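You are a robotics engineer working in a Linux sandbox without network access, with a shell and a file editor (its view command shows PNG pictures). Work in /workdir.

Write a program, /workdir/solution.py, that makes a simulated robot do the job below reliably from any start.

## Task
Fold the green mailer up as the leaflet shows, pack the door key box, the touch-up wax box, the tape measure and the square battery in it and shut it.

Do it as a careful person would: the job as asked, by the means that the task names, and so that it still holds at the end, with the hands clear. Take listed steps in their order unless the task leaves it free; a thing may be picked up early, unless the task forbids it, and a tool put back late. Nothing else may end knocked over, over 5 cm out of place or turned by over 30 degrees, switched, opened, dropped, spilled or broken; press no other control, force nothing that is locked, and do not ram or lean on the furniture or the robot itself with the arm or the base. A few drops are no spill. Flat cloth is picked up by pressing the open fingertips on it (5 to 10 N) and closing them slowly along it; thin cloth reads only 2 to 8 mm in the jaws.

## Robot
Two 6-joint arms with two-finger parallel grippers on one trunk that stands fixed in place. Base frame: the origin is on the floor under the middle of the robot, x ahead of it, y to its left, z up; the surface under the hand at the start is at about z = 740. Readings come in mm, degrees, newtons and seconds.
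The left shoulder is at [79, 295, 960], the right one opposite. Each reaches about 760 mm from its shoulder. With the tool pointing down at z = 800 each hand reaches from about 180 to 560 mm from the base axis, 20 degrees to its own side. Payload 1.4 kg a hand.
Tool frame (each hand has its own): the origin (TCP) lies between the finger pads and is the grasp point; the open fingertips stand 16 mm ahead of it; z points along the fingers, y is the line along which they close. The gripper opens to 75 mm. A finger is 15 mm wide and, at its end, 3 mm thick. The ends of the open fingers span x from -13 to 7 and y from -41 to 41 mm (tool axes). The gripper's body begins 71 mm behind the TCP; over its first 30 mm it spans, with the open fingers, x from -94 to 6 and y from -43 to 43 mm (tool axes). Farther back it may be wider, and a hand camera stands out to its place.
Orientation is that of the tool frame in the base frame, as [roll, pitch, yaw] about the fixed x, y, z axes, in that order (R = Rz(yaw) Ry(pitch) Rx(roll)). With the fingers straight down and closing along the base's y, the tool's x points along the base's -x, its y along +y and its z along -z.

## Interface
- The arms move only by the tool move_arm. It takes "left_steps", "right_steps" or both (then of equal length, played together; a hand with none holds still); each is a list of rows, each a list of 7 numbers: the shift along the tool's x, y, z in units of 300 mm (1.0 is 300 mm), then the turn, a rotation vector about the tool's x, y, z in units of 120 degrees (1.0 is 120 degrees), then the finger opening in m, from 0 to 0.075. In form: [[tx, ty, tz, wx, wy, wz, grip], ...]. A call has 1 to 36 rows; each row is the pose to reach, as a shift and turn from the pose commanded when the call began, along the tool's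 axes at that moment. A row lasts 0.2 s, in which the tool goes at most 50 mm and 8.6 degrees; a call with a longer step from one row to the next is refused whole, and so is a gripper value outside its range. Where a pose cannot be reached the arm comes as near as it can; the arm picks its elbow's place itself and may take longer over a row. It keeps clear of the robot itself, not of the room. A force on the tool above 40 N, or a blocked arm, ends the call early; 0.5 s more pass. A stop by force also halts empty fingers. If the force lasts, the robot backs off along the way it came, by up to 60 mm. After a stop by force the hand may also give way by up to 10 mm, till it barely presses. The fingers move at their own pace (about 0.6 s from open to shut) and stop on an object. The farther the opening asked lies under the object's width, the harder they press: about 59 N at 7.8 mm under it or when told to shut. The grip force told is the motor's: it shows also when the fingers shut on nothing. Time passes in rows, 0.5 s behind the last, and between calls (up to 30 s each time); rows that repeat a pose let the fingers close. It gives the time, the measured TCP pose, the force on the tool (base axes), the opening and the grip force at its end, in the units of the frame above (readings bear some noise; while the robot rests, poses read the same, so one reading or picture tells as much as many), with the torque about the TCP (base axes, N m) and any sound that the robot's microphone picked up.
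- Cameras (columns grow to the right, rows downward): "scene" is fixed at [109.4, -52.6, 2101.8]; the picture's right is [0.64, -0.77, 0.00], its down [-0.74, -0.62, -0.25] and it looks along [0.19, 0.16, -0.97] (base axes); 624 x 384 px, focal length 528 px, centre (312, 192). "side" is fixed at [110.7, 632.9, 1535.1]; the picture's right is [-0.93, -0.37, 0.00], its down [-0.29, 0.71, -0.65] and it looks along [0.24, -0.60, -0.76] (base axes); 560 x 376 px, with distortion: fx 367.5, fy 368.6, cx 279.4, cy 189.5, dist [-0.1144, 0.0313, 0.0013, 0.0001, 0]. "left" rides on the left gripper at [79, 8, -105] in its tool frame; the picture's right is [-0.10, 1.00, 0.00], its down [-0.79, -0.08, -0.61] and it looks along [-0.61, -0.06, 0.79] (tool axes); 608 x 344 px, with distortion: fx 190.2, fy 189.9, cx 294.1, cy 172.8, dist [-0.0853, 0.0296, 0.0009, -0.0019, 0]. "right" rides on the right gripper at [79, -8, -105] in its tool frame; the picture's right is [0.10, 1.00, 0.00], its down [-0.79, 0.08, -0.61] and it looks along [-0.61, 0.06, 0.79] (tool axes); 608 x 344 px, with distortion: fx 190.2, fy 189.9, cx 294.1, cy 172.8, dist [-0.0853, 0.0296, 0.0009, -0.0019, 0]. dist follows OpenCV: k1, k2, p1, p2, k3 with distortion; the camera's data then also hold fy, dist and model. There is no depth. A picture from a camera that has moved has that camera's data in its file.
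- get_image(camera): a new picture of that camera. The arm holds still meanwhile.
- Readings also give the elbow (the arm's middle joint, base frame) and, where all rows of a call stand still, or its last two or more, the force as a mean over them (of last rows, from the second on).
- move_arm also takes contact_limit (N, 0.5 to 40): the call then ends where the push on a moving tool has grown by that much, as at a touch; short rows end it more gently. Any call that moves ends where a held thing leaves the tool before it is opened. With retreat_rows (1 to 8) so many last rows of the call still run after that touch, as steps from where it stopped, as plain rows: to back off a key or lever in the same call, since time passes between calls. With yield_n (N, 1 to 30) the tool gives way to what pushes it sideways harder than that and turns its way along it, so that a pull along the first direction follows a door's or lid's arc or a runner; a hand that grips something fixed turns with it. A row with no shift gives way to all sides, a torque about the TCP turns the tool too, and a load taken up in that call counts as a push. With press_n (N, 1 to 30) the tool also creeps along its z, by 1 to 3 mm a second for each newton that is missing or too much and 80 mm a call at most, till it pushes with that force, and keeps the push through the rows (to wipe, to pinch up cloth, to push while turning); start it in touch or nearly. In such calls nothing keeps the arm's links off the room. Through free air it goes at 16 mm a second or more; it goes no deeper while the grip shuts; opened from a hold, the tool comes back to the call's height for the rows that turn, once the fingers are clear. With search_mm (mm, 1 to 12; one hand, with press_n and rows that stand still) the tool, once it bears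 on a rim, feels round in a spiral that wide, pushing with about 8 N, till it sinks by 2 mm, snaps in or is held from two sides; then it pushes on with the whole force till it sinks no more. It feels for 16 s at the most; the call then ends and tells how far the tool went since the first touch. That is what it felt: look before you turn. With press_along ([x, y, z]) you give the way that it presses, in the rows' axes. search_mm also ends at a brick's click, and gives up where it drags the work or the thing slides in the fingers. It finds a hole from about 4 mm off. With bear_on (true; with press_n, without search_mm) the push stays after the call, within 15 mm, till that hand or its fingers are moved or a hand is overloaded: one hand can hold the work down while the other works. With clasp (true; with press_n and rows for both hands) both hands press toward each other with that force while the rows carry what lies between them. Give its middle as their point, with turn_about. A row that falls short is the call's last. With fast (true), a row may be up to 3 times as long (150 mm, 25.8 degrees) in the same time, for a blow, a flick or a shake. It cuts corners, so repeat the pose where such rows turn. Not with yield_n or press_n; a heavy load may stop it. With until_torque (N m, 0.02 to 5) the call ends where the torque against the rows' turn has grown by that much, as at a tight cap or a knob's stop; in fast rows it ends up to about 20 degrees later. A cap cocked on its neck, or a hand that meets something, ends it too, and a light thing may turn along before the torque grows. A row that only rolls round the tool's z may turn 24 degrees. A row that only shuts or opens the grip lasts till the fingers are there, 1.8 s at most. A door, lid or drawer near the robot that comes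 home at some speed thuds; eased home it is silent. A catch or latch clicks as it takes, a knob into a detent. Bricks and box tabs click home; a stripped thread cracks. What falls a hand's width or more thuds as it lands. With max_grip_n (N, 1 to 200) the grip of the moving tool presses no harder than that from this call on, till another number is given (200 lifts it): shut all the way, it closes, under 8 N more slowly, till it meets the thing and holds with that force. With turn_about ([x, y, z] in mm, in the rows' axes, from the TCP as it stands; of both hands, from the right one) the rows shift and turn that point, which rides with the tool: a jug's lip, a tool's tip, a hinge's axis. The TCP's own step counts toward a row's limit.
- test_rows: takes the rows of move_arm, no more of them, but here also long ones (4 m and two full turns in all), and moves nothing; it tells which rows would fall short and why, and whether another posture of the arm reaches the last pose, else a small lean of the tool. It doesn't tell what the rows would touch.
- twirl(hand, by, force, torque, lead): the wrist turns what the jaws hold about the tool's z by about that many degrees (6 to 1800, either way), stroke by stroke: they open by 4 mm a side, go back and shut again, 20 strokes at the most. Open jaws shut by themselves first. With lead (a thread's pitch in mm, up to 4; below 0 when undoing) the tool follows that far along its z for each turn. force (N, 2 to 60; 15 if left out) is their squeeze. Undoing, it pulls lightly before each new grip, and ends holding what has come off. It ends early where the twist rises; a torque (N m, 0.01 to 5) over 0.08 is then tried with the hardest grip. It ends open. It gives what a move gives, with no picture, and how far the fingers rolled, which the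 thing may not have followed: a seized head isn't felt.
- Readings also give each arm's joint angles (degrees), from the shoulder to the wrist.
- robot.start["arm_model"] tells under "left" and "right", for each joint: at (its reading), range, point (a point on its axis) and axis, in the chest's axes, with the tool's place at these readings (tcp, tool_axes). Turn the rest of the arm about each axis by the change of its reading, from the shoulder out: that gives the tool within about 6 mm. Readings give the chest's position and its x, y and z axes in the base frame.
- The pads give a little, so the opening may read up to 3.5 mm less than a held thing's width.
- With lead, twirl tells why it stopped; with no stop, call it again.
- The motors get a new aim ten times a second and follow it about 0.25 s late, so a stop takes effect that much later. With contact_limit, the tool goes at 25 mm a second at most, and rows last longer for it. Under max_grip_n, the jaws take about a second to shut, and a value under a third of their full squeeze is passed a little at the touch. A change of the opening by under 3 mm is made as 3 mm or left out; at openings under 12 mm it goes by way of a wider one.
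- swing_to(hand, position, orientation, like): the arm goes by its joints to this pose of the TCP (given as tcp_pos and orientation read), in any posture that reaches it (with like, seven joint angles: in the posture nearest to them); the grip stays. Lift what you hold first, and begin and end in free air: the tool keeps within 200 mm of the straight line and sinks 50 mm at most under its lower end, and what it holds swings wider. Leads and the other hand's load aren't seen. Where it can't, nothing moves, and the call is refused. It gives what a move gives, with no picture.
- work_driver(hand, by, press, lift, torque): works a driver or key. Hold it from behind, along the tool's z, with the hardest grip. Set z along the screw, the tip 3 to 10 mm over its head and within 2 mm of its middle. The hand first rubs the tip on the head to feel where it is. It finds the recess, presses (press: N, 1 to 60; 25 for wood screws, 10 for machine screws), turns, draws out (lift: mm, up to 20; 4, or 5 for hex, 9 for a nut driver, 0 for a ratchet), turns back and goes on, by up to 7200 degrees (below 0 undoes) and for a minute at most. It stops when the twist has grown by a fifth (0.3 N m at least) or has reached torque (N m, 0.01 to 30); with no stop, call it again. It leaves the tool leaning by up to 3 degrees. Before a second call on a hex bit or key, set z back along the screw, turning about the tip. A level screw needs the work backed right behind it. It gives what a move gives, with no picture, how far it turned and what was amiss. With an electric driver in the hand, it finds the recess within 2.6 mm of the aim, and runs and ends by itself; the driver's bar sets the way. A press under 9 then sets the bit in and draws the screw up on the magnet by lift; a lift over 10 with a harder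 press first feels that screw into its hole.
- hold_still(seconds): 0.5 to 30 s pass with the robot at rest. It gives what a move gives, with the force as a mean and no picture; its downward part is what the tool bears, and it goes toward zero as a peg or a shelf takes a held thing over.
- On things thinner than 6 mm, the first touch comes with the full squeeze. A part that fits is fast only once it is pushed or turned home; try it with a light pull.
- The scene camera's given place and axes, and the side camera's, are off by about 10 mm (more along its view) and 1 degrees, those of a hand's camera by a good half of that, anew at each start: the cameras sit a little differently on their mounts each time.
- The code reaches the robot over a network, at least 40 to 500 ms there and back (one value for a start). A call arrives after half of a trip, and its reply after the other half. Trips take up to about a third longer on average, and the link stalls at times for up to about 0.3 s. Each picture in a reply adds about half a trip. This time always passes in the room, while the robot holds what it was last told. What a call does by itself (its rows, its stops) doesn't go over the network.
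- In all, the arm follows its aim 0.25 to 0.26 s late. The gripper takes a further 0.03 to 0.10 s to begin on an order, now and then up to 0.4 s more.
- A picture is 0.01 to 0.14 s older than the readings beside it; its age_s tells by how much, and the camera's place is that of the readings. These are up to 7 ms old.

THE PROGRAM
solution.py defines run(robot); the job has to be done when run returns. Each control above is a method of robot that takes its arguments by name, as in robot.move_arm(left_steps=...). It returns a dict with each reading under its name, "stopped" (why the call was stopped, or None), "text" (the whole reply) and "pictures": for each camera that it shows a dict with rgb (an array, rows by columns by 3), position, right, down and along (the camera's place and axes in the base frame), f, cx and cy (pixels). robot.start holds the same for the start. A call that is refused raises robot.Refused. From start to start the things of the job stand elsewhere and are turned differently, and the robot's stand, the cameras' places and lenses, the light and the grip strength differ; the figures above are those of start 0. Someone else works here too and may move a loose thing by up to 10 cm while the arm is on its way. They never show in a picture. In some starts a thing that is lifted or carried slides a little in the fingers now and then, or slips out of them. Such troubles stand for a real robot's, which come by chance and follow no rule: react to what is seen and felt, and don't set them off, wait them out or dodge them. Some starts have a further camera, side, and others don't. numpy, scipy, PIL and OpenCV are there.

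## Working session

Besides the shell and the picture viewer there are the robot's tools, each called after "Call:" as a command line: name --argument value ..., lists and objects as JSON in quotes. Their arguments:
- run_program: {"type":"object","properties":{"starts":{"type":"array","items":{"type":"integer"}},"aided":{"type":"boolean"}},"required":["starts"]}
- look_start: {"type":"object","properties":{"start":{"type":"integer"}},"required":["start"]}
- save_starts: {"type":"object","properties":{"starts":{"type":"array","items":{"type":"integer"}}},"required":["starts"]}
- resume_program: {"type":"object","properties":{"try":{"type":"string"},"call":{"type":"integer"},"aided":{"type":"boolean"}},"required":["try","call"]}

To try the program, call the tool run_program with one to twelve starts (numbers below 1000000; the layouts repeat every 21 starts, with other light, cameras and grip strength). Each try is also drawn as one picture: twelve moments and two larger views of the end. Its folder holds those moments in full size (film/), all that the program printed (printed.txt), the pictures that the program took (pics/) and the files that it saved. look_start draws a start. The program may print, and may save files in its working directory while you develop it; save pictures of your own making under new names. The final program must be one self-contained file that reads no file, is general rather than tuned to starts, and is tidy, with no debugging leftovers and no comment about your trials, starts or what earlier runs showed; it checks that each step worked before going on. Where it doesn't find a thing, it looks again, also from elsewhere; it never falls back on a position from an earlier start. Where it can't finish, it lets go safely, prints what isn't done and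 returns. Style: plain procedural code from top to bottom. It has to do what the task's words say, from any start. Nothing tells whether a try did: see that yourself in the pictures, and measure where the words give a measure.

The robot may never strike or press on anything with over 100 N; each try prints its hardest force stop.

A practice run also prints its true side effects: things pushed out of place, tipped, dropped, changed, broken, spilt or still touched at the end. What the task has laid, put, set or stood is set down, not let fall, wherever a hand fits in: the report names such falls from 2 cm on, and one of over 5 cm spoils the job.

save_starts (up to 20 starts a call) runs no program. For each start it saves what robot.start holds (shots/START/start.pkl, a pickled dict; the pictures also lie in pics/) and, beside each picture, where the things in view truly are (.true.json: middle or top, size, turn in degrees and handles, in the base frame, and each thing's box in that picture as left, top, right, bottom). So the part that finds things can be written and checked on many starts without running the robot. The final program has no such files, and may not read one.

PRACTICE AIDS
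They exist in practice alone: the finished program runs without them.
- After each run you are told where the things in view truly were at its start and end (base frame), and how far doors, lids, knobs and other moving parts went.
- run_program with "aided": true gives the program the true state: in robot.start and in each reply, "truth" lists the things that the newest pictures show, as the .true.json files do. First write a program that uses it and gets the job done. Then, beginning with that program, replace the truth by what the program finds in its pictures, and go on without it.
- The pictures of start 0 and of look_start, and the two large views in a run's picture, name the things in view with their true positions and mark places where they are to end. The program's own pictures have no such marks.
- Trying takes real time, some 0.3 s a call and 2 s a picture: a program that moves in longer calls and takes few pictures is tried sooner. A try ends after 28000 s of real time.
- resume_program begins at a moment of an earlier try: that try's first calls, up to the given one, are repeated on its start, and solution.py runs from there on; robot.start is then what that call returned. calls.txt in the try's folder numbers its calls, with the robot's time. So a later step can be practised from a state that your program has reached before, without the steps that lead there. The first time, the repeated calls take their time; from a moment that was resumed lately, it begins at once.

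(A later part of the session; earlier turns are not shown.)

```bash
cd /workdir; cat src/c_see.py src/c_things.py
```

```text
# ---------------------------------------------------------------- pictures

def project(pic, C, points):
    """Pixels and depths of points for a camera standing at the frame C."""
    local = (np.asarray(points, float) - C[:3, 3]) @ C[:3, :3]
    depth = local[..., 2]
    x, y = local[..., 0] / np.maximum(depth, 1.0), local[..., 1] / np.maximum(depth, 1.0)
    k1, k2, p1, p2, k3 = np.zeros(5) if pic.get('dist') is None else pic['dist']
    r2 = np.minimum(x * x + y * y, 4.0)
    k = 1 + r2 * (k1 + r2 * (k2 + r2 * k3))
    x, y = x * k + 2 * p1 * x * y + p2 * (r2 + 2 * x * x), y * k + p1 * (r2 + 2 * y * y) + 2 * p2 * x * y
    pixels = np.stack([pic['f'] * x + pic['cx'], (pic.get('fy') or pic['f']) * y + pic['cy']], -1) - 0.5
    return np.clip(pixels, -5000, 5000), depth


def level_point(pic, C, pixel, height):
    """The point at this height above the table that a camera without distortion shows at the pixel."""
    ray = C[:3, :3] @ np.r_[(np.asarray(pixel) - [pic['cx'], pic['cy']]) / pic['f'], 1]
    return C[:3, 3] + ray * (TABLE + height - C[2, 3]) / ray[2]


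def sample(image, pixels):
    """The image's values at these pixels, and zero beyond its border."""
    flat = pixels.reshape(-1, 2).astype(np.float32)
    block = np.resize(flat, (len(flat) // 512 + 1, 512, 2))
    values = cv2.remap(image, block, None, cv2.INTER_LINEAR)
    return values.reshape(-1, *image.shape[2:])[:len(flat)].reshape(*pixels.shape[:-1], *image.shape[2:])


def fill(mask, pixels, value):
    cv2.fillPoly(mask, [np.round(8 * pixels).astype(np.int32)], value, shift=3)


def brighter_half(rgb):
    """A mask of the pixels that are mostly table and wall rather than floor and robot."""
    light = cv2.blur(rgb.sum(-1), (5, 5))
    return light >= np.median(light)


def green_share(rgb):
    """How much of each pixel is green card, from 0 to 1."""
    red, green, blue = np.moveaxis(rgb, -1, 0)
    hue = np.minimum(green - (red + blue) / 2, 1.3 * (green - red) + 0.04 * green) / (red + green + blue + 15)
    smooth = cv2.blur(hue, (5, 5))
    low = np.percentile(smooth[brighter_half(rgb)], 25)
    card = smooth[smooth > low + 0.06]
    high = np.median(card) if len(card) > 200 else low + 0.14
    return np.clip((hue - low) / (high - low), 0, 1).astype(np.float32)


def brown_lines(rgb):
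    """How much each pixel lies on a thin brown line, as the card's cut edges do, from 0 to 1."""
    red, green, blue = np.moveaxis(cv2.GaussianBlur(rgb, (0, 0), 0.6), -1, 0)
    lines = cv2.morphologyEx((2 * red - green - blue) / (red + green + blue + 30), cv2.MORPH_TOPHAT, np.ones((7, 7)))
    return cv2.dilate(np.clip(lines / 0.12 - 0.25, 0, 1), np.ones((3, 3)))


def photo(camera):
    reply = S['robot'].get_image(camera=camera)
    S['reply'] = {**S['reply'], **reply}
    pic = dict(reply['pictures'][camera], name=camera, arms=[bulk(hand, where(hand), width(hand)) for hand in HANDS if hand != camera])
    pic['rgb'] = np.asarray(pic['rgb'], np.float32)
    pic['green'] = green_share(pic['rgb'])
    pic['given'] = frame(aim(pic['along'], pic['right']), pic['position'])
    if camera in HANDS:
        pic.update(tool=reading(camera), joints=joints_for(camera, reading(camera)), width=width(camera))
    return pic


def posed(pic):
    """The picture with its camera's frame as now known, a mask of what the robot does not hide, and what speaks for card."""
    name, clear = pic['name'], np.ones(pic['green'].shape, np.float32)
    if name in HANDS:
        C = true_pose(name, pic['joints'], S['error'][name]) @ S['mount'][name]
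        finger = np.vstack([FINGER, [(11, 22, -68), (-40, 22, -68), (-80, 0, -50)]]) + pic['width'] / 2 * Y
        body = [(12, -45, -60), (12, 45, -60), (5, 52, -90), (-20, 52, -140), (-20, -52, -140), (5, -52, -90)]
        for shape in (finger, finger * [1, -1, 1], body):
            fill(clear, project(pic, S['mount'][name], shape)[0], 0)
    else:
        C = S.get('scene', pic['given'])
        clear -= S.get('other green', 0)
    for centres, radii in pic['arms']:
        for pixel, depth, radius in zip(*project(pic, C, centres), radii):
            if depth > 60:
                cv2.circle(clear, (int(pixel[0]), int(pixel[1])), int(pic['f'] * radius / depth), 0, -1)
    clear = cv2.erode(clear, np.ones((7, 7)), borderValue=0)
    tint = cv2.blur(pic['rgb'] + 4, (3, 3))
    tint /= tint.sum(-1, keepdims=True)
    grey = np.linalg.norm(tint - np.median(tint[brighter_half(pic['rgb']) & (pic['green'] < 0.5)], 0), axis=-1) < 0.1
    evidence = pic['green'] - grey * (1 - pic['green'])
    return dict(pic, camera=C, clear=clear, evidence=evidence * clear, brown=brown_lines(pic['rgb']) * clear)


def normals_in_picture(pixels, ahead):
    along = ahead - pixels
    return np.stack([along[:, 1], -along[:, 0]], 1) / (np.linalg.norm(along, axis=1)[:, None] + 1e-9)


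def best_step(score, offsets, reach):
    """The offset and the height of each row's peak, with a slight liking for the middle."""
    k = np.clip(np.argmax(score * (1 - 0.3 * (offsets / reach) ** 2), 1), 1, len(offsets) - 2)
    before, peak, after = (score[np.arange(len(k)), k + step] for step in (-1, 0, 1))
    return offsets[k] + 0.5 * np.clip(0.5 * (before - after) / np.minimum(before - 2 * peak + after, -1e-6), -1, 1), peak


# ---------------------------------------------------------------- seeing the mailer

def silhouette(pic, C, place, folds):
    pixels = project(pic, C, folded(on_table(place), folds, RIM_POINT + CARD / 2 * Z))[0]
    mask = np.zeros(pic['green'].shape, np.float32)
    for number in range(len(PANELS)):
        fill(mask, pixels[RIM_PANEL == number], 1)
    return mask


def agreement(pics, place, folds):
    """The area in mm2 that these pictures show green where the mailer would be, less the area that they show grey."""
    return sum(np.vdot(pic['evidence'], silhouette(pic, pic['camera'], place, folds))
               * (np.linalg.norm(pic['camera'][:3, 3] - on_table(place)[:3, 3]) / pic['f']) ** 2 for pic in pics)


def top_edge(pics, place, folds, name):
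    """How clearly these pictures show a cut edge along the top of this panel."""
    rim, beyond = (folded(on_table(place), folds, RIM_POINT + CARD / 2 * Z + d) for d in (0, RIM_NORMAL))
    top = rim[(RIM_PANEL == list(PANELS).index(name)) & (beyond[:, 2] > rim[:, 2] + 0.6)]
    return sum(sample(pic['brown'], project(pic, pic['camera'], top)[0]).mean() for pic in pics if len(top))


def best_shift(pic, mask, reach):
    """How well at best the mask covers the picture's green when shifted by up to reach pixels, and by what shift."""
    left, top, wide, high = cv2.boundingRect(mask.astype(np.uint8))
    if not wide:
        return 0.0, np.zeros(2)
    field = np.pad(pic['evidence'], reach)[top:top + high + 2 * reach, left:left + wide + 2 * reach]
    _, score, _, corner = cv2.minMaxLoc(cv2.matchTemplate(field, mask[top:top + high, left:left + wide], cv2.TM_CCORR))
    return score, np.array(corner) - reach


def rough_place(scene, place, folds, turns, reach):
    """The mailer's place from the scene picture, sought within reach of this place and at these turns from it."""
    C, found = scene['camera'], []
    middle = project(scene, C, on_table(place)[:3, 3])[0]
    for turn in turns:
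        mask = silhouette(scene, C, place + turn * Z, folds)
        score, shift = best_shift(scene, mask, int(reach * scene['f'] / (C[2, 3] - TABLE)))
        found.append((score, *level_point(scene, C, middle + 0.5 + shift, 0)[:2], wrapped(place[2] + turn)))
    return np.array(max(found)[1:])


def better_place(pics, place, folds, turns, reach):
    """This place or the one that the scene picture suggests, whichever agrees better with all the pictures."""
    return max(place, rough_place(pics[0], place, folds, turns, reach), key=lambda place: agreement(pics, place, folds))


def find_edges(pic, C, place, folds, reach):
    """The rim points that stand against the background: panels, points, the edges' pixels and normals, and how many were sought."""
    box = on_table(place)
    rim = folded(box, folds, RIM_POINT)
    outward, face = (((folded(box, folds, RIM_POINT + d) - rim) * (C[:3, 3] - rim)).sum(1) > 0 for d in (RIM_NORMAL, Z))
    points = RIM_POINT + CARD * Z * (outward != face)[:, None]
    (pixels, depth), (ahead, _), (inside, _) = (project(pic, C, folded(box, folds, p)) for p in (
        points, points + np.cross(RIM_NORMAL, Z), RIM_POINT - 2 * RIM_NORMAL + CARD / 2 * Z))
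    normals = normals_in_picture(pixels, ahead)
    normals *= np.sign(((pixels - inside) * normals).sum(1))[:, None]
    mask = silhouette(pic, C, place, folds)
    inner, near, far = (sample(mask, pixels + d * normals) > 0.5 for d in (-2, 2.5, reach + 3))
    sought = inner & ~near & ~far & (depth > 20) & (sample(pic['clear'], pixels) > 0.99)
    offsets = np.arange(-reach - 3, reach + 3.01, 0.5)
    run = np.cumsum(sample(pic['green'], pixels[:, None] + offsets[:, None] * normals[:, None]), 1)
    shift, strength = best_step((2 * run[:, 6:-6] - run[:, :-12] - run[:, 12:]) / 6, offsets[6:-6] + 0.25, reach)
    found = pixels + shift[:, None] * normals
    seen = sought & (strength > 0.35) & (sample(pic['clear'], found) > 0.99)
    return RIM_PANEL[seen], points[seen], found[seen], normals[seen], sought.sum()


def fit_outline(pics, place, guess, free, place_sigma, camera_sigmas, reaches):
    """Fit the mailer's place, the free folds and the cameras to the edges in these pictures.

    Gives the place, the folds, the cameras' frames, the last camera's covariance, and how many edge points fit and were sought.
    """
    def unpack(x):
        cameras = [nudged(pic['camera'], by) for pic, by in zip(pics, x[3 + len(free):].reshape(-1, 6))]
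        return x[:3], {**guess, **dict(zip(free, x[3:]))}, cameras

    def misses(x):
        place, folds, cameras = unpack(x)
        return np.concatenate([((project(pic, C, folded(on_table(place), folds, points, numbers))[0] - found) * normals).sum(1)
                               for pic, C, (numbers, points, found, normals, _) in zip(pics, cameras, edges)])

    x = centre = np.r_[place, [guess[name] for name in free], np.zeros(6 * len(pics))]
    sigma = np.r_[[place_sigma] * 3, [3] * len(free), np.repeat(camera_sigmas, 3)]
    for reach in reaches:
        place, folds, cameras = unpack(x)
        edges = [find_edges(pic, C, place, folds, reach) for pic, C in zip(pics, cameras)]
        x, cover = solve(misses, x, centre, sigma, max(0.7, reach / 4), 2)
    return *unpack(x), cover[-6:, -6:], np.sum(np.abs(misses(x)) < 1.2), sum(edge[-1] for edge in edges)


def recognise(pics, changed, turns, reach):
    """Update the mailer's place and folds from these pictures, the scene's first, and tell whether its outline fits them."""
    folds = dict(S['folds'])
    place = better_place(pics, S['place'], folds, turns, reach)
    loose = [] if not folds['back'] else ['lid'] if folds['right outer'] > 80 else ['front', 'back', 'lid']
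    free = [name for name in FOLDS if name in (*changed, *loose)]
    cameras = [(1.0, 0.03)] + [(1.2, 0.4)] * (len(pics) - 1)

    def liking(angles):
        tried = {**folds, **angles}
        cut = sum(top_edge(pics, place, tried, name) for name in angles if name.endswith(('ear', 'front')))
        return agreement(pics, place, tried) + 1200 * cut - 3 * sum(abs(tried[name] - S['folds'][name]) for name in angles)

    for _ in range(2):
        for name in changed:
            if name == 'base':  # either the base or the back wall lies flat
                choices = [dict(base=tip, back=back, front=front) for back in range(5, 86, 10) for tip in (0, back) for front in range(10, 86, 15)]
            else:
                choices = [{name: angle} for angle in range(-20, 131, 5)]
            folds.update(max(choices, key=liking))
        place = better_place(pics, place, folds, range(-4, 5, 2), 25)
        place, folds, _, _, hits, sought = fit_outline(pics, place, folds, free, 10, cameras, (7, 5, 3, 2))
    if hits > max(40, 0.5 * sought):
        S['place'], S['folds'] = place, dict(folds, base=folds['base'] * (folds['base'] > 5))
    return hits > max(40, 0.5 * sought)


def survey(*changed):
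    """Look at the mailer with the scene camera and the free hands' cameras, and note its place and the changed folds."""
    free_hands = [hand for hand in HANDS if hand not in (S['holder'], S['carrying'])]
    for aside in (0, 90):
        stand_back(*free_hands)
        if aside:
            drive({hand: [shifted(lookout(hand), [-20, aside * side_of(hand), -40])] for hand in free_hands}, rest=1)
        S['pictures'] = [posed(photo(camera)) for camera in ('scene', *free_hands)]
        if recognise(S['pictures'], changed, range(-24, 25, 4), 130) or recognise(S['pictures'], FOLDS, range(-180, 180, 5), 300):
            return
    raise RuntimeError('the mailer is not to be made out')


def glance(*changed):
    """Note the mailer's place and the changed folds from all three cameras, with the hands where they are."""
    pics = [posed(photo(camera)) for camera in ('scene', *HANDS)]
    expect(recognise(pics, changed, range(-24, 25, 4), 130), 'the mailer is not to be made out')


def expect_in_place():
    """Make sure with the scene camera that the mailer still lies where it was last seen."""
    scene = posed(photo('scene'))
    place = rough_place(scene, S['place'], S['folds'], range(-24, 25, 4), 130)
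    gain = agreement([scene], place, S['folds']) - max(0, agreement([scene], S['place'], S['folds']))
    expect(gain < 2000 or np.linalg.norm(wrapped(place - S['place'])) < 9, 'the mailer has been moved')


# ---------------------------------------------------------------- calibration

def fit_mount(hand, pics):
    """Find how the hand's camera sits, from the outlines of the open fingers in its pictures."""
    pic, given = pics[0], inv(pics[0]['tool']) @ pics[0]['given']
    points, ahead = [], []
    for a, b, count in zip(FINGER, FINGER[1:], (8, 6, 1, 1, 7, 9, 5)):
        for side in (1, -1):
            for share in (np.arange(count) + 0.5) / count * 0.8 + 0.1:
                points.append((a + share * (b - a) + 37.5 * Y) * [1, side, 1])
                ahead.append(points[-1] + side * unit(b - a) * [1, side, 1])
    rgb = cv2.GaussianBlur(np.mean([p['rgb'] for p in pics], 0), (0, 0), 0.7)
    light = rgb[..., 1] + 1.5 * np.maximum(0, rgb[..., 1] - (rgb[..., 0] + rgb[..., 2]) / 2)

    def outline(x):
        pixels = project(pic, nudged(given, x), points)[0]
        return pixels, normals_in_picture(pixels, project(pic, nudged(given, x), ahead)[0])

    def contrast(x):
        pixels, normals = outline(x)
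        outside, inside = sample(light, pixels + 3 * normals), sample(light, pixels - 3 * normals)
        return np.minimum((outside - inside) / (outside + inside + 10), 0.25).mean()

    x = max((np.array([a, b, c, 0, 0, 0.0]) for a in range(-15, 16, 3) for b in range(-9, 10, 3) for c in range(-18, 19, 3)), key=contrast)
    for reach in (5, 3, 2, 2):
        pixels, normals = outline(x)
        offsets = np.arange(-reach - 1, reach + 1.01, 0.5)
        profile = sample(light, pixels[:, None] + offsets[:, None] * normals[:, None])
        found = pixels + best_step(profile[:, 4:] - profile[:, :-4], offsets[2:-2], 10 * reach)[0][:, None] * normals
        x, _ = solve(lambda x: ((outline(x)[0] - found) * normals).sum(1), x, 0, [10] * 3 + [0.6] * 3, max(0.4, reach / 5), 4)
    S['mount'][hand] = nudged(given, x)


def sight_blank(pic):
    """Where the hand's camera stood in the flat blank's frame, and the weight of that sighting; None if the outline does not fit."""
    pic = posed(pic)
    across_px, down_px = best_shift(pic, silhouette(pic, pic['camera'], S['place'], {}), 30)[1]
    pic['camera'] = pic['camera'] @ frame(rot([down_px, -across_px, 0], np.degrees(0.8 / pic['f'])), np.zeros(3))
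    _, _, (C,), cover, hits, sought = fit_outline([pic], S['place'], {}, [], 0.001, [30, 8], (16, 10, 6, 4, 3, 3))
    if hits < max(50, 0.5 * sought):
        return None
    lever = np.eye(6)
    lever[:3, 3:] = np.radians(np.cross(np.eye(3), C[:3, 3] - (C @ inv(S['mount'][pic['name']]))[:3, 3])).T
    noise = 4 * cover + lever @ np.diag([0.8] * 3 + [0.2] * 3) ** 2 @ lever.T
    return pic, inv(on_table(S['place'])) @ C, np.linalg.inv(np.linalg.cholesky(noise))


def fit_arms(sightings):
    """Fit the errors of both arms and the blank's place to the sightings."""
    def unpack(x):
        return dict(zip(HANDS, x[3:].reshape(2, -1)))

    def residuals(x):
        misses = []
        for pic, C, weight in sightings:
            hand, seen = pic['name'], on_table(x[:3]) @ C
            reckoned = true_pose(hand, pic['joints'], unpack(x)[hand]) @ S['mount'][hand]
            misses.append(weight @ np.r_[reckoned[:3, 3] - seen[:3, 3], turn_of(reckoned @ inv(seen))])
        return np.concatenate(misses)

    x = np.r_[S['place'], S['error']['left'], S['error']['right']]
    x, _ = solve(residuals, x, np.r_[S['place'], 0 * x[3:]], np.r_[[100] * 3, ERROR_SIGMA, ERROR_SIGMA], 1.5, 4)
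    S['place'], S['error'] = x[:3], unpack(x)


def study_poses(hand):
    """Poses over the flat blank, like those that the hand will work in."""
    s = side_of(hand)
    courses = (((400, 110, 870), (0, 0, -1), (-1, 0, 0)), ((400, 150, 830), (0.1, -1.2, -1), (-1, 0, 0)),
               ((390, 130, 850), (0.15, -0.6, -1), (-0.5, -1, 0)), ((400, 30, 850), (0.5, 0, -1), (-1, 0, 0)),
               ((390, -10, 840), (0, -0.25, -1), (-1, 0.4, 0)), ((360, 60, 830), (0, -0.7, -1), (0, 1, 0)))
    return [lookout(hand)] + [frame(aim(np.multiply(z, [1, s, 1]), np.multiply(x, [1, s, 1])), np.multiply(p, [1, s, 1])) for p, z, x in courses]


def find_blank(scene):
    place = rough_place(scene, np.array([400.0, 0, 0]), {}, range(-180, 180, 5), 300)
    place, _, _, _, hits, sought = fit_outline([scene], rough_place(scene, place, {}, range(-6, 7), 30), {}, [], 10, [(0.01, 0.01)], (5, 3, 2))
    expect(hits > max(40, 0.3 * sought), 'the flat mailer is not to be seen')
    return place


def calibrate():
    """Use the flat blank as a target to learn how the cameras sit and how far the arms' readings are off."""
    stand_back(*HANDS)
    S['place'] = first = find_blank(posed(photo('scene')))
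    sightings = []
    for hand in HANDS:
        pics = []
        for T in study_poses(hand):
            move(hand, *by_joints(hand, T), grip=75, step=42, turn=7.5, rest=1)
            pics.append(photo(hand))
        stand_back(hand)
        fit_mount(hand, pics)
        for some in (pics[:2], pics[2:]):
            sightings += [sighting for sighting in map(sight_blank, some) if sighting]
            expect(sightings, "the hands' cameras do not make the flat mailer out")
            fit_arms(sightings)
    S['goal'] = {hand: where(hand) for hand in HANDS}
    scene = posed(photo('scene'))
    last = find_blank(scene)
    expect(np.linalg.norm(wrapped(last - first)) < 4, 'the mailer was moved while it was being measured')
    expect(len(sightings) >= 9, "the hands' cameras do not make the flat mailer out")
    scene['camera'] = on_table(S['place']) @ inv(on_table(last)) @ scene['camera']
    S['scene'] = fit_outline([scene], S['place'], {}, [], 0.001, [(10, 0.5)], (3, 2, 2))[2][0]
    blank = cv2.dilate(silhouette(scene, S['scene'], S['place'], {}), np.ones((15, 15)))
    S['other green'] = (cv2.blur(scene['green'], (7, 7)) > 0.6) & (blank == 0)


# ---------------------------------------------------------------- seeing the things

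THICK = 17.0
SIZE = {'door key box': (65, 40), 'touch-up wax box': (70, 28), 'tape measure': (44, 44), 'square battery': (48, 26)}
HUE = {'touch-up wax box': (1, 0.1), 'tape measure': (0.2, 1), 'square battery': (-0.6, -0.8)}  # red over green, green over blue
CLEAR = {'door key box': 0.4, 'touch-up wax box': 0.22, 'tape measure': 0.2, 'square battery': 0.12}  # least contrast of the outline


def table_points(height):
    """Points 5 mm apart all over the table's reachable part."""
    return np.stack(np.meshgrid(np.arange(150, 731, 5), np.arange(-520, 521, 5), TABLE + height), -1)[:, :, 0]


def likeness(pic, name):
    """How much each pixel looks like this thing: the key box is white, the others go by their hue."""
    light = np.log(cv2.GaussianBlur(pic['rgb'], (0, 0), 0.6) + 12)
    pixels = project(pic, pic['camera'], table_points(0)[20:-20, 20:-25])[0]
    bare = (sample(pic['clear'], pixels) > 0.9) & (sample(pic['green'], pixels) < 0.3)
    light -= np.median(sample(light, pixels)[bare], 0) if bare.any() else np.median(light, (0, 1))
    hue = light[..., :2] - light[..., 1:]
    if name in HUE:
        a, b = unit(HUE[name])
        return (hue @ [a, b] - np.abs(hue @ [-b, a])) / 0.6
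    white, size = light.min(-1), int(180 * pic['f'] / (pic['camera'][2, 3] - TABLE))
    grey = pic['clear'] * (np.linalg.norm(hue, axis=-1) < 0.25)
    table = grey * (white > -0.6)
    around = cv2.blur(white * table, (size, size)) / (cv2.blur(table, (size, size)) + 1e-3)
    shade = cv2.erode(silhouette(pic, pic['camera'], S['place'], S['folds']), np.ones((5, 5)))
    return grey * (white - around + shade) / 0.35


def stand_out(pic, like, name, places):
    """How clearly the thing's outline shows on all four sides at each of these places."""
    sides = []
    for quarter in range(4):
        half, span = np.roll(SIZE[name], quarter) / 2
        out = np.stack([cos(places[:, 2] + 90 * quarter), sin(places[:, 2] + 90 * quarter), 0 * places[:, 2]], 1)
        middle = places * [1, 1, 0] + TABLE * Z + half * out
        edge = middle[:, None] + np.linspace(-0.85, 0.85, 7)[:, None] * span * np.cross(Z, out)[:, None]
        comb = edge[:, :, None] + np.array([-4, -2.5, -1, 1, 2.5, 4])[:, None] * out[:, None, None]
        steps = []
        for height in (THICK, 0):
            pixels = project(pic, pic['camera'], comb + height * Z)[0]
            steps.append((sample(like, pixels) @ [1, 1, 1, -1, -1, -1] * sample(pic['clear'], pixels).min(2)).mean(1) / 3)
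        facing = ((pic['camera'][:3, 3] - middle) * out).sum(1) > 0
        sides.append(np.where(facing, np.maximum(*steps), steps[0]))
    return np.prod(np.maximum(sides, 0.002), 0) ** 0.25


def spot_thing(pic, name, near=None):
    """The thing's likeliest place in this picture, anywhere or within 60 mm of a place, and how clearly it shows there (over 1 is clear)."""
    like, points = np.clip((1 if near is None else 4) * likeness(pic, name), 0, 1).astype(np.float32), table_points(THICK)
    pixels = project(pic, pic['camera'], points)[0]
    above = cv2.GaussianBlur(sample(like * pic['clear'], pixels), (0, 0), 1.6)
    around = np.sort([np.roll(above, (round(11 * cos(a)), round(11 * sin(a))), (0, 1)) for a in range(0, 360, 30)], 0)
    blobs = above - around[-2]
    blobs[((points - pic['camera'][:3, 3]) ** 2).sum(-1) > 4.2 * pic['f'] * (pic['camera'][2, 3] - TABLE)] = 0
    if near is not None:
        blobs[np.linalg.norm(points[..., :2] - near[:2], axis=-1) > 60] = 0
    peaks = (blobs == cv2.dilate(blobs, np.ones((5, 5)))) & (blobs > 0.01)
    best = 0.0, None
    for place in [*points[peaks][np.argsort(-blobs[peaks])[:5]] * [1, 1, 0], *[near] * (near is not None)]:
        for shift, turn, count in ((10, 90, 7), (3, 9, 3), (1, 3, 3)):
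            places = place + np.stack(np.meshgrid(*[np.linspace(-shift, shift, 7)] * 2, np.linspace(-turn, turn, 2 * count + 1)), -1).reshape(-1, 3)
            scores = stand_out(pic, like, name, places)
            place = places[np.argmax(scores)]
        if scores.max() / CLEAR[name] > best[0]:
            best = scores.max() / CLEAR[name], place
    return best


def search_poses(hand):
    """Poses from which the hand's camera sees the inner, the outer and the nearest parts of its side of the table."""
    s = side_of(hand)
    sideways = aim(-Z, s * Y)
    return [upright(hand, [370, 50 * s, 925], 10), frame(sideways, [390, 420 * s, 930]), frame(sideways, [390, 220 * s, 960])]


def note_things(pics, names):
    """Note the places of those of these things that the pictures show clearly."""
    for name in names:
        clearness, place = max((spot_thing(pic, name) for pic in pics), key=lambda found: found[0])
        S['things'].pop(name, None)
        if clearness > 1:
            S['things'][name] = place


def find_things(*names):
    """Find these things in the latest pictures or else by looking from elsewhere."""
    note_things(S['pictures'], names)
    for hand in HANDS:
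        for T in search_poses(hand):
            missing = [name for name in names if name not in S['things']]
            if missing:
                travel(hand, T, grip=75)
                move(hand)
                note_things([posed(photo('scene')), posed(photo(hand))], missing)
        stand_back(hand)
    for name in names:
        expect(name in S['things'], f'the {name} is not to be seen')
```

```bash
cd /workdir; cat src/d_fold.py
```

```text
# ---------------------------------------------------------------- poses

WORK = np.array([395.0, 0.0, -90.0])  # where the mailer is finished, with its lid away from the robot


def pose(point, z, x, jaw=(0, 0, 0), box=None):
    """The hand's pose with its tips at this point of the box frame; jaw leads from their middle to the tip that is meant."""
    R = aim(z, x)
    tip = TIP + np.sign(R[:, 1] @ jaw) * np.linalg.norm(jaw) * Y
    return (on_table(S['place']) if box is None else box) @ frame(R, point - R @ tip)


def in_box(*vector):
    return rot(Z, S['place'][2]) @ vector


# ---------------------------------------------------------------- laying the blank crosswise

def drag_blank(goal, limit):
    """Slide the flat blank toward the goal under one fingertip of each hand, by 50 degrees at most and not beyond x = limit."""
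    start, turn = on_table(S['place']), wrapped(goal[2] - S['place'][2])
    boxes = []
    for share in np.linspace(0, 50 / max(abs(turn), 50), 7):
        R = rot(Z, S['place'][2] + share * turn)
        box = frame(R, (1 - share) * apply(start, MIDDLE) + share * apply(on_table(goal), MIDDLE) - R @ MIDDLE)
        boxes.append(shifted(box, X * min(0, limit - apply(box, RIM_POINT)[:, 0].max())) if share else box)
    spots = np.array([(u, v, CARD) for u in range(-190, 191, 10) for v in range(-90, 251, 10)
                      if abs(u) < 60 or (abs(v) < 35 and not 70 < abs(u) < 100) or (abs(u) < 115 and 70 < abs(v) < 90)])
    tracks = np.stack([apply(box, spots) for box in boxes], 1)
    paths, pulls = {}, {}
    for hand in HANDS:
        liked = [np.clip(limit - 220, 350, 400), tracks[:, :, 1].mean() + 110 * side_of(hand)]
        track = tracks[np.argmin((((tracks[:, :, :2] - liked) * [1, 1.3]) ** 2).sum(2).max(1))]
        ways = [way / max(1.5, np.linalg.norm(way)) for way in np.diff(track, axis=0, prepend=track[:1])]
        paths[hand] = [upright(hand, point, 15) for point in track]
        pulls[hand] = [pressing(hand, shifted(T, 7 * way), 4 * way - 8 * Z) for T, way in zip(paths[hand], ways)]
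    drive({hand: by_joints(hand, shifted(paths[hand][0], 90 * Z)) for hand in HANDS}, dict.fromkeys(HANDS, 0), 42, 7.5)
    drive({hand: [shifted(paths[hand][0], 22 * Z)] for hand in HANDS})
    expect_in_place()
    drive({hand: [paths[hand][0], pulls[hand][0]] for hand in HANDS}, step=6)
    drive(pulls, step=8, rest=1)
    drive({hand: [pressing(hand, paths[hand][-1], -6 * Z), shifted(paths[hand][-1], 15 * Z)] for hand in HANDS}, step=7)
    drive({hand: [shifted(paths[hand][-1], 90 * Z)] for hand in HANDS})
    S['place'] = np.r_[boxes[-1][:2, 3], S['place'][2] + np.clip(turn, -50, 50)]


# ---------------------------------------------------------------- the front and back walls

def across(v, z, lean, jaw=0.0, beyond=20, box=None):
    """A pose over the blank lying crosswise, a little beyond its middle, with the fingers pointing toward the lid by lean."""
    near = -np.sign(cos(S['place'][2]))
    return pose([-near * beyond, v, z], [0, sin(lean), -cos(lean)], near * X, jaw * Y, box)


def on_front(angle, radius=34, raised=0):
    """The hand gripping the front wall at this angle, with the base raised about the back crease."""
    box = on_table(S['place']) @ panel_frames({'base': raised})['base']
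    return across(-54 - radius * cos(angle), CARD / 2 + radius * sin(angle), 90 - angle, box=box)


def behind(end, radius, angle, lean):
    """The shut fingers against the outside of the front wall (end -1) or of the back wall (end 1)."""
    return across(end * (54 + radius * cos(angle) + 4 * sin(angle)), CARD / 2 + radius * sin(angle) - 4 * cos(angle), -end * lean)


def lift_front_edge(hand):
    """Pinch the front wall between its edge and the base and roll the hand, so that the edge stays raised."""
    travel(hand, across(-42, 70, 2.5, 37.5, 28), grip=75)
    move(hand, across(-42, 25, 2.5, 37.5, 28))
    expect_in_place()
    move(hand, across(-42, -38, 2.5, 37.5, 28), step=6, rest=1)
    move(hand, grip=0, max_grip_n=12, rest=3)
    jaw = width(hand) / 2
    expect(jaw > 22, "the fingers missed the front wall's edge")
    move(hand, across(-42, -38, -22, jaw, 28), turn=3, rest=15)
    move(hand, across(-42, -10, -22, jaw, 28), step=8)
    move(hand, grip=75, rest=1)
    move(hand, across(-42, 30, -22, 37.5, 28), step=10, max_grip_n=200)
    S['folds']['front'] += 7


def slide_mailer(hand, goal):
    """Slide the mailer in the hand to this place, turning it before moving it away from the robot."""
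    start, held = S['place'], inv(on_table(S['place'])) @ S['goal'][hand]
    way = np.r_[goal[:2] - start[:2], wrapped(goal[2] - start[2])]
    places = [start + way * [share ** 2, share, share] for share in np.linspace(0, 1, 7)]
    move(hand, *[shifted(on_table(place) @ held, 2 * Z) for place in places], step=12, turn=3.5, rest=1)
    S['place'] = goal.copy()


def crease_long_walls(hand, goal):
    """Take the front wall by its raised edge, bend the back crease by lifting the base, then bend the front crease."""
    back, wall, tipped = other(hand), S['folds']['front'], S['folds']['base']
    if wall + 3 * tipped < 30:
        way = [across(-150, 40, 60, -17), across(-126, 4, 60, -17), across(-88, 4, 60, -17)]
    else:
        way = [on_front(wall, radius, tipped) for radius in (110, 80, 34)]
    drive({hand: by_joints(hand, shifted(way[0], 30 * Z), way[0]), back: by_joints(back, across(130, 100, -30))}, {hand: 34, back: 0}, 42, 7.5)
    expect_in_place()
    move(hand, *way[1:], step=6, rest=1)
    move(hand, on_front(max(30 - tipped, wall), raised=tipped), grip=0, rest=3)
    expect(width(hand) > 1.2, 'the fingers did not get under the front wall')
    slide_mailer(hand, goal)
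    drive({hand: [on_front(30)], back: [across(100, 60, -30), across(85, 25, -30)]})
    move(back, across(85, 1, -30), pressing(back, across(85, 0, -30), -14 * Z), step=5)
    move(hand, *[on_front(30 - a / 4, raised=a) for a in range(10, 71, 10)], rest=2)
    move(back, across(85, 1, -30), across(85, 15, -30), step=8)
    drive({hand: [on_front(30 - a / 4, raised=a) for a in (60, 45, 30, 15, 0)],
           back: [across(100, 50, -30), across(130, 100, -30), across(140, 140, -30)]})
    move(hand, *[on_front(a) for a in (45, 60, 75, 90, 105, 118, 100, 85, 70, 60)])
    move(hand, grip=30, rest=1)
    move(hand, on_front(60, 90))
    S['folds'].update(base=0, front=55, back=30)


def fingertip(hand):
    return apply(inv(on_table(S['place'])) @ where(hand), TIP)


def bend_over(hand, end, course):
    """Push a long wall over with the shut fingers. The course gives its angle, their lean and their push inward and downward."""
    path = [pressing(hand, behind(end, 46, angle, lean), in_box(0, -end * inward, -down)) for angle, lean, inward, down in course]
    move(hand, *path, step=6, rest=3)
    _, v, z = fingertip(hand)
    expect(z > 14 and -42 < end * v - 54 < -14, 'the fingers slid off the wall')
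    return path


def overfold_long_walls(hand):
    """Press both long walls far over and hold them there, so that they spring back to upright."""
    back = other(hand)
    drive({hand: by_joints(hand, across(-125, 130, 12)), back: by_joints(back, across(60, 170, -25))}, dict.fromkeys(HANDS, 0), 42, 7.5)
    expect_in_place()
    move(back, across(36, 110, -25), across(24, 18 + 0.6 * S['folds']['base'], -25))
    move(back, across(24, 1, -25), pressing(back, across(24, 0, -25), -14 * Z), step=5)
    move(hand, across(-125, 30, 12), across(-90, 34, 12))
    front = bend_over(hand, -1, ((75, 14, 2, 0), (92, 20, 3.5, 0), (115, 35, 4.2, 2.5), (138, 50, 3, 6)))
    held = fingertip(hand)
    move(back, across(24, 1, -25), across(24, 20, -25), step=8)
    S['place'] = S['place'] + in_box(0, fingertip(hand)[1] - held[1], 0)
    move(back, across(80, 120, -25), across(220, 190, -40), across(300, 130, -55), across(290, 40, -60), across(210, 35, -60))
    move(back, *[behind(1, *p) for p in ((150, 28, 60), (150, 45, 60), (145, 62, 60), (100, 70, 60), (65, 75, 60), (48, 82, 55))], step=12)
    rear = bend_over(back, 1, ((90, 50, 3, 0.5), (115, 40, 4.3, 3.5), (140, 25, 3, 7.5)))
    S['reply'] = S['robot'].hold_still(seconds=25)
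    move(back, *rear[::-1], behind(1, 45, 70, 55), across(130, 60, -55), step=10)
    move(hand, *front[::-1], across(-125, 60, 12), step=10)
    drive({hand: [across(-140, 150, 20)], back: [across(210, 120, -45)]})
    S['folds'].update(base=0, front=82, back=82)


# ---------------------------------------------------------------- holding the mailer by its front wall

def over_front(hand, u, z, lean, wall, out=0):
    """The hand astride the front wall, which stands at the angle wall, with its camera and its lean toward its own side."""
    s = -side_of(hand)
    box = on_table(S['place']) @ frame(rot(X, 90 - wall), -54 * Y)
    return pose([s * u, -out, z], [-s * sin(lean), 0, -cos(lean)], s * X, box=box)


def holding(hand, wall):
    return over_front(hand, 44, 38, 36, wall)


def turn_mailer(hand):
    wall = S['folds']['front']
    travel(other(hand), upright(other(hand), [350, -380 * side_of(hand), 900], 0))
    travel(hand, across(100, 250, -25), across(0, 245, -25), across(-45, 170, -12, beyond=-10), grip=60)
    move(hand, over_front(hand, 30, 80, 15, wall, 5))
    expect_in_place()
    move(hand, over_front(hand, 30, 34, 15, wall, 5), step=10)
    move(hand, over_front(hand, 30, 34, 15, wall), grip=0, rest=3)
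    expect(width(hand) > 1.2, 'the fingers missed the front wall')
    slide_mailer(hand, WORK)
    move(hand, grip=50, rest=1)
    move(hand, over_front(hand, 30, 100, 15, wall))


def take_front(hand, wall):
    """Grip the front wall, set it to this angle and press the mailer down with it."""
    now = S['folds']['front']
    wide = over_front(hand, 44, 38, 36, now, 4)
    travel(hand, shifted(wide, in_box(-side_of(hand) * 90, -25, 80)), grip=54)
    move(hand, shifted(wide, 45 * Z))
    expect_in_place()
    move(hand, wide, step=10)
    move(hand, holding(hand, now), grip=0, rest=3)
    expect(width(hand) > 1.2, 'the fingers missed the front wall')
    S['holder'] = hand
    slide_mailer(hand, WORK)
    move(hand, pressing(hand, holding(hand, wall), -10 * Z), step=6)
    S['folds']['front'] = wall


def release_front():
    hand, S['holder'] = S['holder'], None
    loose = holding(hand, S['folds']['front'])
    move(hand, loose, step=8)
    move(hand, grip=44, rest=1)
    move(hand, shifted(loose, 45 * Z), shifted(loose, in_box(-side_of(hand) * 90, -25, 80)))


# ---------------------------------------------------------------- ears and wings

# The flap's angle, the hand's lean outward and toward the robot, its twist and the fingertips' height.
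EAR_COURSE = {'back': np.array([(-35, 42, 0, 0, 23), (10, 42, 0, 0, 23), (45, 42, 4, 0, 27), (90, 38, 20, 10, 30),
                                (125, 32, 28, 10, 28), (160, 28, 32, 10, 27)]),
              'front': np.array([(-35, 30, 10, 20, 24), (0, 30, 10, 20, 24), (45, 30, 5, 20, 27), (90, 30, 0, 15, 27),
                                 (125, 25, -5, 15, 27), (148, 25, -10, 15, 27)])}
WING_COURSE = np.array([(0, 55, -10, 0, 108), (45, 50, 2, 0, 108), (90, 42, 20, 10, 108), (125, 38, 30, 10, 108), (175, 34, 38, 10, 108)])


def on_flap(hand, u, v, course, angle):
    s = -side_of(hand)
    _, out, near, twist, z = between(course, angle)
    return pose([s * u, v, z], [-s * sin(out) / cos(out), sin(near) / cos(near), -1], [-s * cos(twist), -sin(twist), 0])


def fold_ear(hand, wall):
    """Push the ear of the front or back wall round with the shut fingers, far enough to stay turned in."""
    s, end = -side_of(hand), 1 if wall == 'back' else -1
    angles = np.arange(-35, 161, 15)
    path = [on_flap(hand, 85 + 36 * cos(a) + 6 * sin(a), end * (58 - 36 * sin(a) + 6 * cos(a)), EAR_COURSE[wall], a) for a in angles]
    pushes = [pressing(hand, T, in_box(-s * sin(a), -end * cos(a), 0) * np.clip(a / 10, 0, 2.5)) for T, a in zip(path, angles)]
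    travel(hand, shifted(path[0], in_box(s * 70, 0, 50)), grip=0)
    move(hand, shifted(path[0], in_box(s * 40, 0, 10)), path[0])
    move(hand, *pushes, step=6, turn=3.5, rest=12)
    move(hand, *path[:-7:-1], shifted(path[-7], in_box(s * 70, 0, 20)), step=15)
    S['folds'][f'{hand} {wall} ear'] = 90


def fold_wing(hand):
    s = -side_of(hand)
    angles = np.linspace(0, 152 if S['folds'][hand + ' wing'] < 30 else 168, 12)
    radii = np.interp(angles, [0, 45, 100, 150], [38, 31, 31, 36])
    path = [on_flap(hand, 77 + r * cos(a) + 3 * sin(a), 54 - 6 * cos(a) - r * sin(a), WING_COURSE, a) for a, r in zip(angles, radii)]
    pushes = [pressing(hand, T, 4.5 * in_box(-s * sin(a), -cos(a), 0)) for T, a in zip(path, angles)]
    travel(hand, shifted(path[0], in_box(s * 110, -30, 30)), grip=0)
    move(hand, shifted(path[0], in_box(s * 50, 30, 10)), shifted(path[0], in_box(0, 30, 0)))
    move(hand, *pushes, step=5, turn=3, rest=12)
    move(hand, *path[:3:-1], shifted(path[4], in_box(s * 80, -10, 20)), step=15)
    S['folds'][hand + ' wing'] = 90


# ---------------------------------------------------------------- the side walls

# The angle of the outer wall and of the roll over it, the hand's lean outward and toward the robot, and its opening.
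ROLL = ((65, 45, 60, 10, 40), (80, 60, 58, 15, 66), (90, 80, 52, 20, 72), (92, 100, 42, 25, 64), (92, 120, 30, 25, 54),
        (92, 140, 18, 25, 42), (92, 160, 8, 25, 28), (91, 170, 4, 25, 19), (90, 180, -2, 25, 12))


def from_side(hand, u, v, z, lean, near=0, jaw=0.0):
    """A pose at the mailer's end on the hand's own side; with jaw, the point is the inner fingertip."""
    s = -side_of(hand)
    R = rot(Y, s * lean) @ rot(X, near)
    return pose([s * u, v, z], R @ -Z, R @ -Y, R @ X * -s * jaw)


def right_back_wall(hand):
    """Push the back wall upright from behind."""
    way = [from_side(hand, 200, -5, 50, 58), from_side(hand, 190, 84, 35, 70, 14), from_side(hand, 75, 86, 35, 70, 12)]
    move(hand, *way, grip=0)
    move(hand, pressing(hand, from_side(hand, 75, 57, 35, 70, 10), in_box(0, -4, 0)), step=6, rest=5)
    move(hand, way[2], step=10)
    move(hand, *way[1::-1])


def get_under_flap(hand):
    """Lift the mailer a little and slide the shut fingers under its side flap."""
    holder = other(hand)
    low = holding(holder, 88)
    drive({holder: [low, shifted(low, 32 * Z)], hand: [from_side(hand, 240, -28, 60, 50), from_side(hand, 240, -28, 25, 50)]}, {hand: 0}, 15)
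    move(hand, from_side(hand, 230, -28, 6, 50), from_side(hand, 196, -28, 6, 56), step=10)
    drive({holder: [shifted(low, 28 * Z), low, pressing(holder, low, -12 * Z)],
           hand: [from_side(hand, 190, -25, 30, 60), from_side(hand, 175, -20, 40, 60), from_side(hand, 160, -15, 46, 60)]}, step=8)


def crease_wall_top(hand):
    """Raise the side flap and press it level over the ears."""
    s = -side_of(hand)
    course = ((143, 64, 64, 1, 0), (119, 78, 68, 2, 0), (92, 83, 72, 3, 0), (78, 81, 76, 5, 2), (69, 73, 80, 4, 5), (66, 64, 82, 2, 8), (66, 60, 82, 2, 10))
    move(hand, *[pressing(hand, from_side(hand, u, -5, z, lean, 10), in_box(-s * inward, 0, -down)) for u, z, lean, inward, down in course], step=5, rest=18)
    move(hand, *[from_side(hand, u, -5, z, lean, 10) for u, z, lean in ((68, 72, 80), (85, 85, 74), (120, 80, 66), (150, 60, 60))], step=10)


def roll_side_wall(hand):
    """Roll the inner wall down into the mailer with one fingertip while the other finger backs the outer wall."""
    move(hand, from_side(hand, 160, -10, 60, 60, 5), step=15)
    for outer, roll, lean, near, opening in ROLL:
        inner = panel_frames({'right outer': outer, 'right top': roll / 2, 'right inner': roll / 2})['right inner']
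        u, _, z = apply(inner, [193, 0, -2 * cos(roll / 2)])
        move(hand, from_side(hand, u, -10, z, lean, near, opening / 2), grip=opening, step=6, turn=3)


def seat_side_wall(hand):
    """Pinch the double wall and tip it inward till both its tabs have clicked."""
    for z in (36, 46, 52, 49):
        if S['clicks'] >= 2:
            break
        move(hand, from_side(hand, 85, -5, z, 6, 25), grip=18, step=5, rest=1)
        move(hand, grip=0, rest=3)
        for lean in (-10, -18):
            move(hand, pressing(hand, from_side(hand, 85, -5, z, lean, 25), -8 * Z), step=4, turn=3, rest=1)
        move(hand, from_side(hand, 85, -5, z, -8, 25), grip=20, step=5, turn=4)
    move(hand, grip=24, rest=1)
    move(hand, from_side(hand, 85, -5, 60, 0, 25), from_side(hand, 100, -15, 100, 10, 25), grip=30)
    S['folds'].update({hand + ' outer': 90, hand + ' top': 90, hand + ' inner': 90, 'back': 88})


def press_side_wall(hand):
    """Lay the shut fingers across the double wall and press it fully down."""
    low = from_side(hand, 66, -5, 59, 80, 10)
    move(hand, from_side(hand, 100, -10, 100, 50, 15), shifted(low, 22 * Z), grip=0, turn=7)
    move(hand, low, pressing(hand, low, -12 * Z), step=6, rest=3)
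    move(hand, shifted(low, 22 * Z), from_side(hand, 170, -20, 110, 55, 10), step=15)


# ---------------------------------------------------------------- the lid

# The angles of the lid and the tuck flap, the fingertip's distance from the flap's crease, the hand's lean toward the robot,
# its opening, and its push toward and round the lid's crease.
TUCKING = ((0, 60, 33, 8, 60, 2, 0.5), (1, 76, 32, 6, 58, 5, 0.5), (3, 92, 33, 3, 52, 6, 0.5))
CLOSING = ((4, 100, 34, 0, 39, 6, 0), (5, 112, 35, 0, 33, 5, 0), (6, 120, 35, 0, 28, 4, 0.5), (20, 120, 35, 8, 28, 3, 2),
           (35, 120, 35, 18, 28, 2.5, 2), (50, 120, 35, 29, 28, 1.5, 2), (62, 120, 35, 37, 28, 1, 2), (71, 120, 35, 43, 28, 0.5, 2))


def lid_frame(panel, lid, tuck=0):
    return panel_frames({'back': 90, 'lid': lid, 'tuck': tuck})[panel]


def holding_tuck(hand, lid, tuck, out=0):
    along = np.array([side_of(hand) * cos(25), -sin(25), 0])
    return pose([-side_of(hand) * 44, 246, CARD / 2] - out * along, along, -Y, box=on_table(S['place']) @ lid_frame('tuck', lid, tuck))


def crease_tuck(hand):
    travel(hand, holding_tuck(hand, 0, 0, 60), grip=50)
    move(hand, holding_tuck(hand, 0, 0), step=12)
    move(hand, grip=0, rest=3)
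    expect(width(hand) > 1.2, 'the fingers missed the tuck flap')
    path = [holding_tuck(hand, -a / 5, a) for a in range(10, 101, 5)]
    move(hand, *path, turn=4, rest=15)
    move(hand, *path[:7:-1], holding_tuck(hand, 0, 52), turn=5)
    move(hand, grip=24, rest=1)
    move(hand, holding_tuck(hand, 0, 52, 70))
    S['folds']['tuck'] = 50


def astride_lid(hand, point, near, jaw):
    s = -side_of(hand)
    R = rot(X, near) @ rot(Y, s * 30)
    return pose(point + s * 5 * X, R @ -Z, R @ X * s, R @ Y * jaw)


def on_tuck(hand, lid, tuck, radius, near, opening, inward=0, closing=0):
    """The front fingertip on the tuck flap, pushing toward the lid's crease and round it."""
    point = apply(lid_frame('tuck', lid, tuck), [0, 216.5 + radius, -1])
    radial = unit([0, 54, 58] - point)
    return pressing(hand, astride_lid(hand, point, near, -opening / 2), in_box(*inward * radial + closing * np.cross(radial, X)))


def on_lid(hand, lid, near, opening, force=0):
    """The rear fingertip on the lid."""
    point = apply(lid_frame('lid', lid), [0, 185, -1])
    return pressing(hand, astride_lid(hand, point, near, opening / 2), force * in_box(0, -cos(lid), -sin(lid)))


def press_tuck(hand):
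    """Put the open fingers astride the lid's top and press the tuck flap level with the front one."""
    def above(height):
        lid = S['folds']['lid']
        return shifted(on_tuck(hand, lid, 60, 33, 8 + 0.58 * lid, 60), height * in_box(0, -sin(lid), cos(lid)))

    travel(hand, shifted(above(40), in_box(-side_of(hand) * 150, -30, 0)), grip=60)
    move(hand, above(36), max_grip_n=9, rest=1)
    glance('lid', 'tuck')
    ajar = S['folds']['lid']
    move(hand, above(32), above(14), step=8)
    for lid, tuck, radius, near, opening, *push in TUCKING:
        move(hand, on_tuck(hand, ajar + lid, tuck, radius, near + 0.58 * ajar, opening, *push), grip=opening, step=6, turn=3)
    glance('lid', 'tuck')
    expect(S['folds']['tuck'] > 70, 'the finger missed the tuck flap')
    return ajar


def shut_lid(hand):
    """Pinch the tuck flap against the lid, lead it in behind the front wall and press the lid home."""
    ajar = press_tuck(hand)
    for lid, tuck, radius, near, opening, *push in CLOSING:
        ahead = ajar if lid < 10 else max(0, ajar + 6 - lid)
        move(hand, on_tuck(hand, lid + ahead, tuck, radius, near + 0.58 * ahead, opening, *push), grip=opening, step=6, turn=3)
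    for lid, near, opening, force in ((72, 25, 42, 3), (74, 10, 56, 4), (80, 0, 66, 6), (90, 0, 66, 10)):
        move(hand, on_lid(hand, lid, near, opening, force), grip=opening, step=5, turn=3)
    move(hand, rest=15, max_grip_n=200)
    move(hand, on_lid(hand, 90, 0, 66), shifted(on_lid(hand, 90, 0, 66), 60 * Z), step=8)
    S['folds'].update(lid=91, tuck=89)
```

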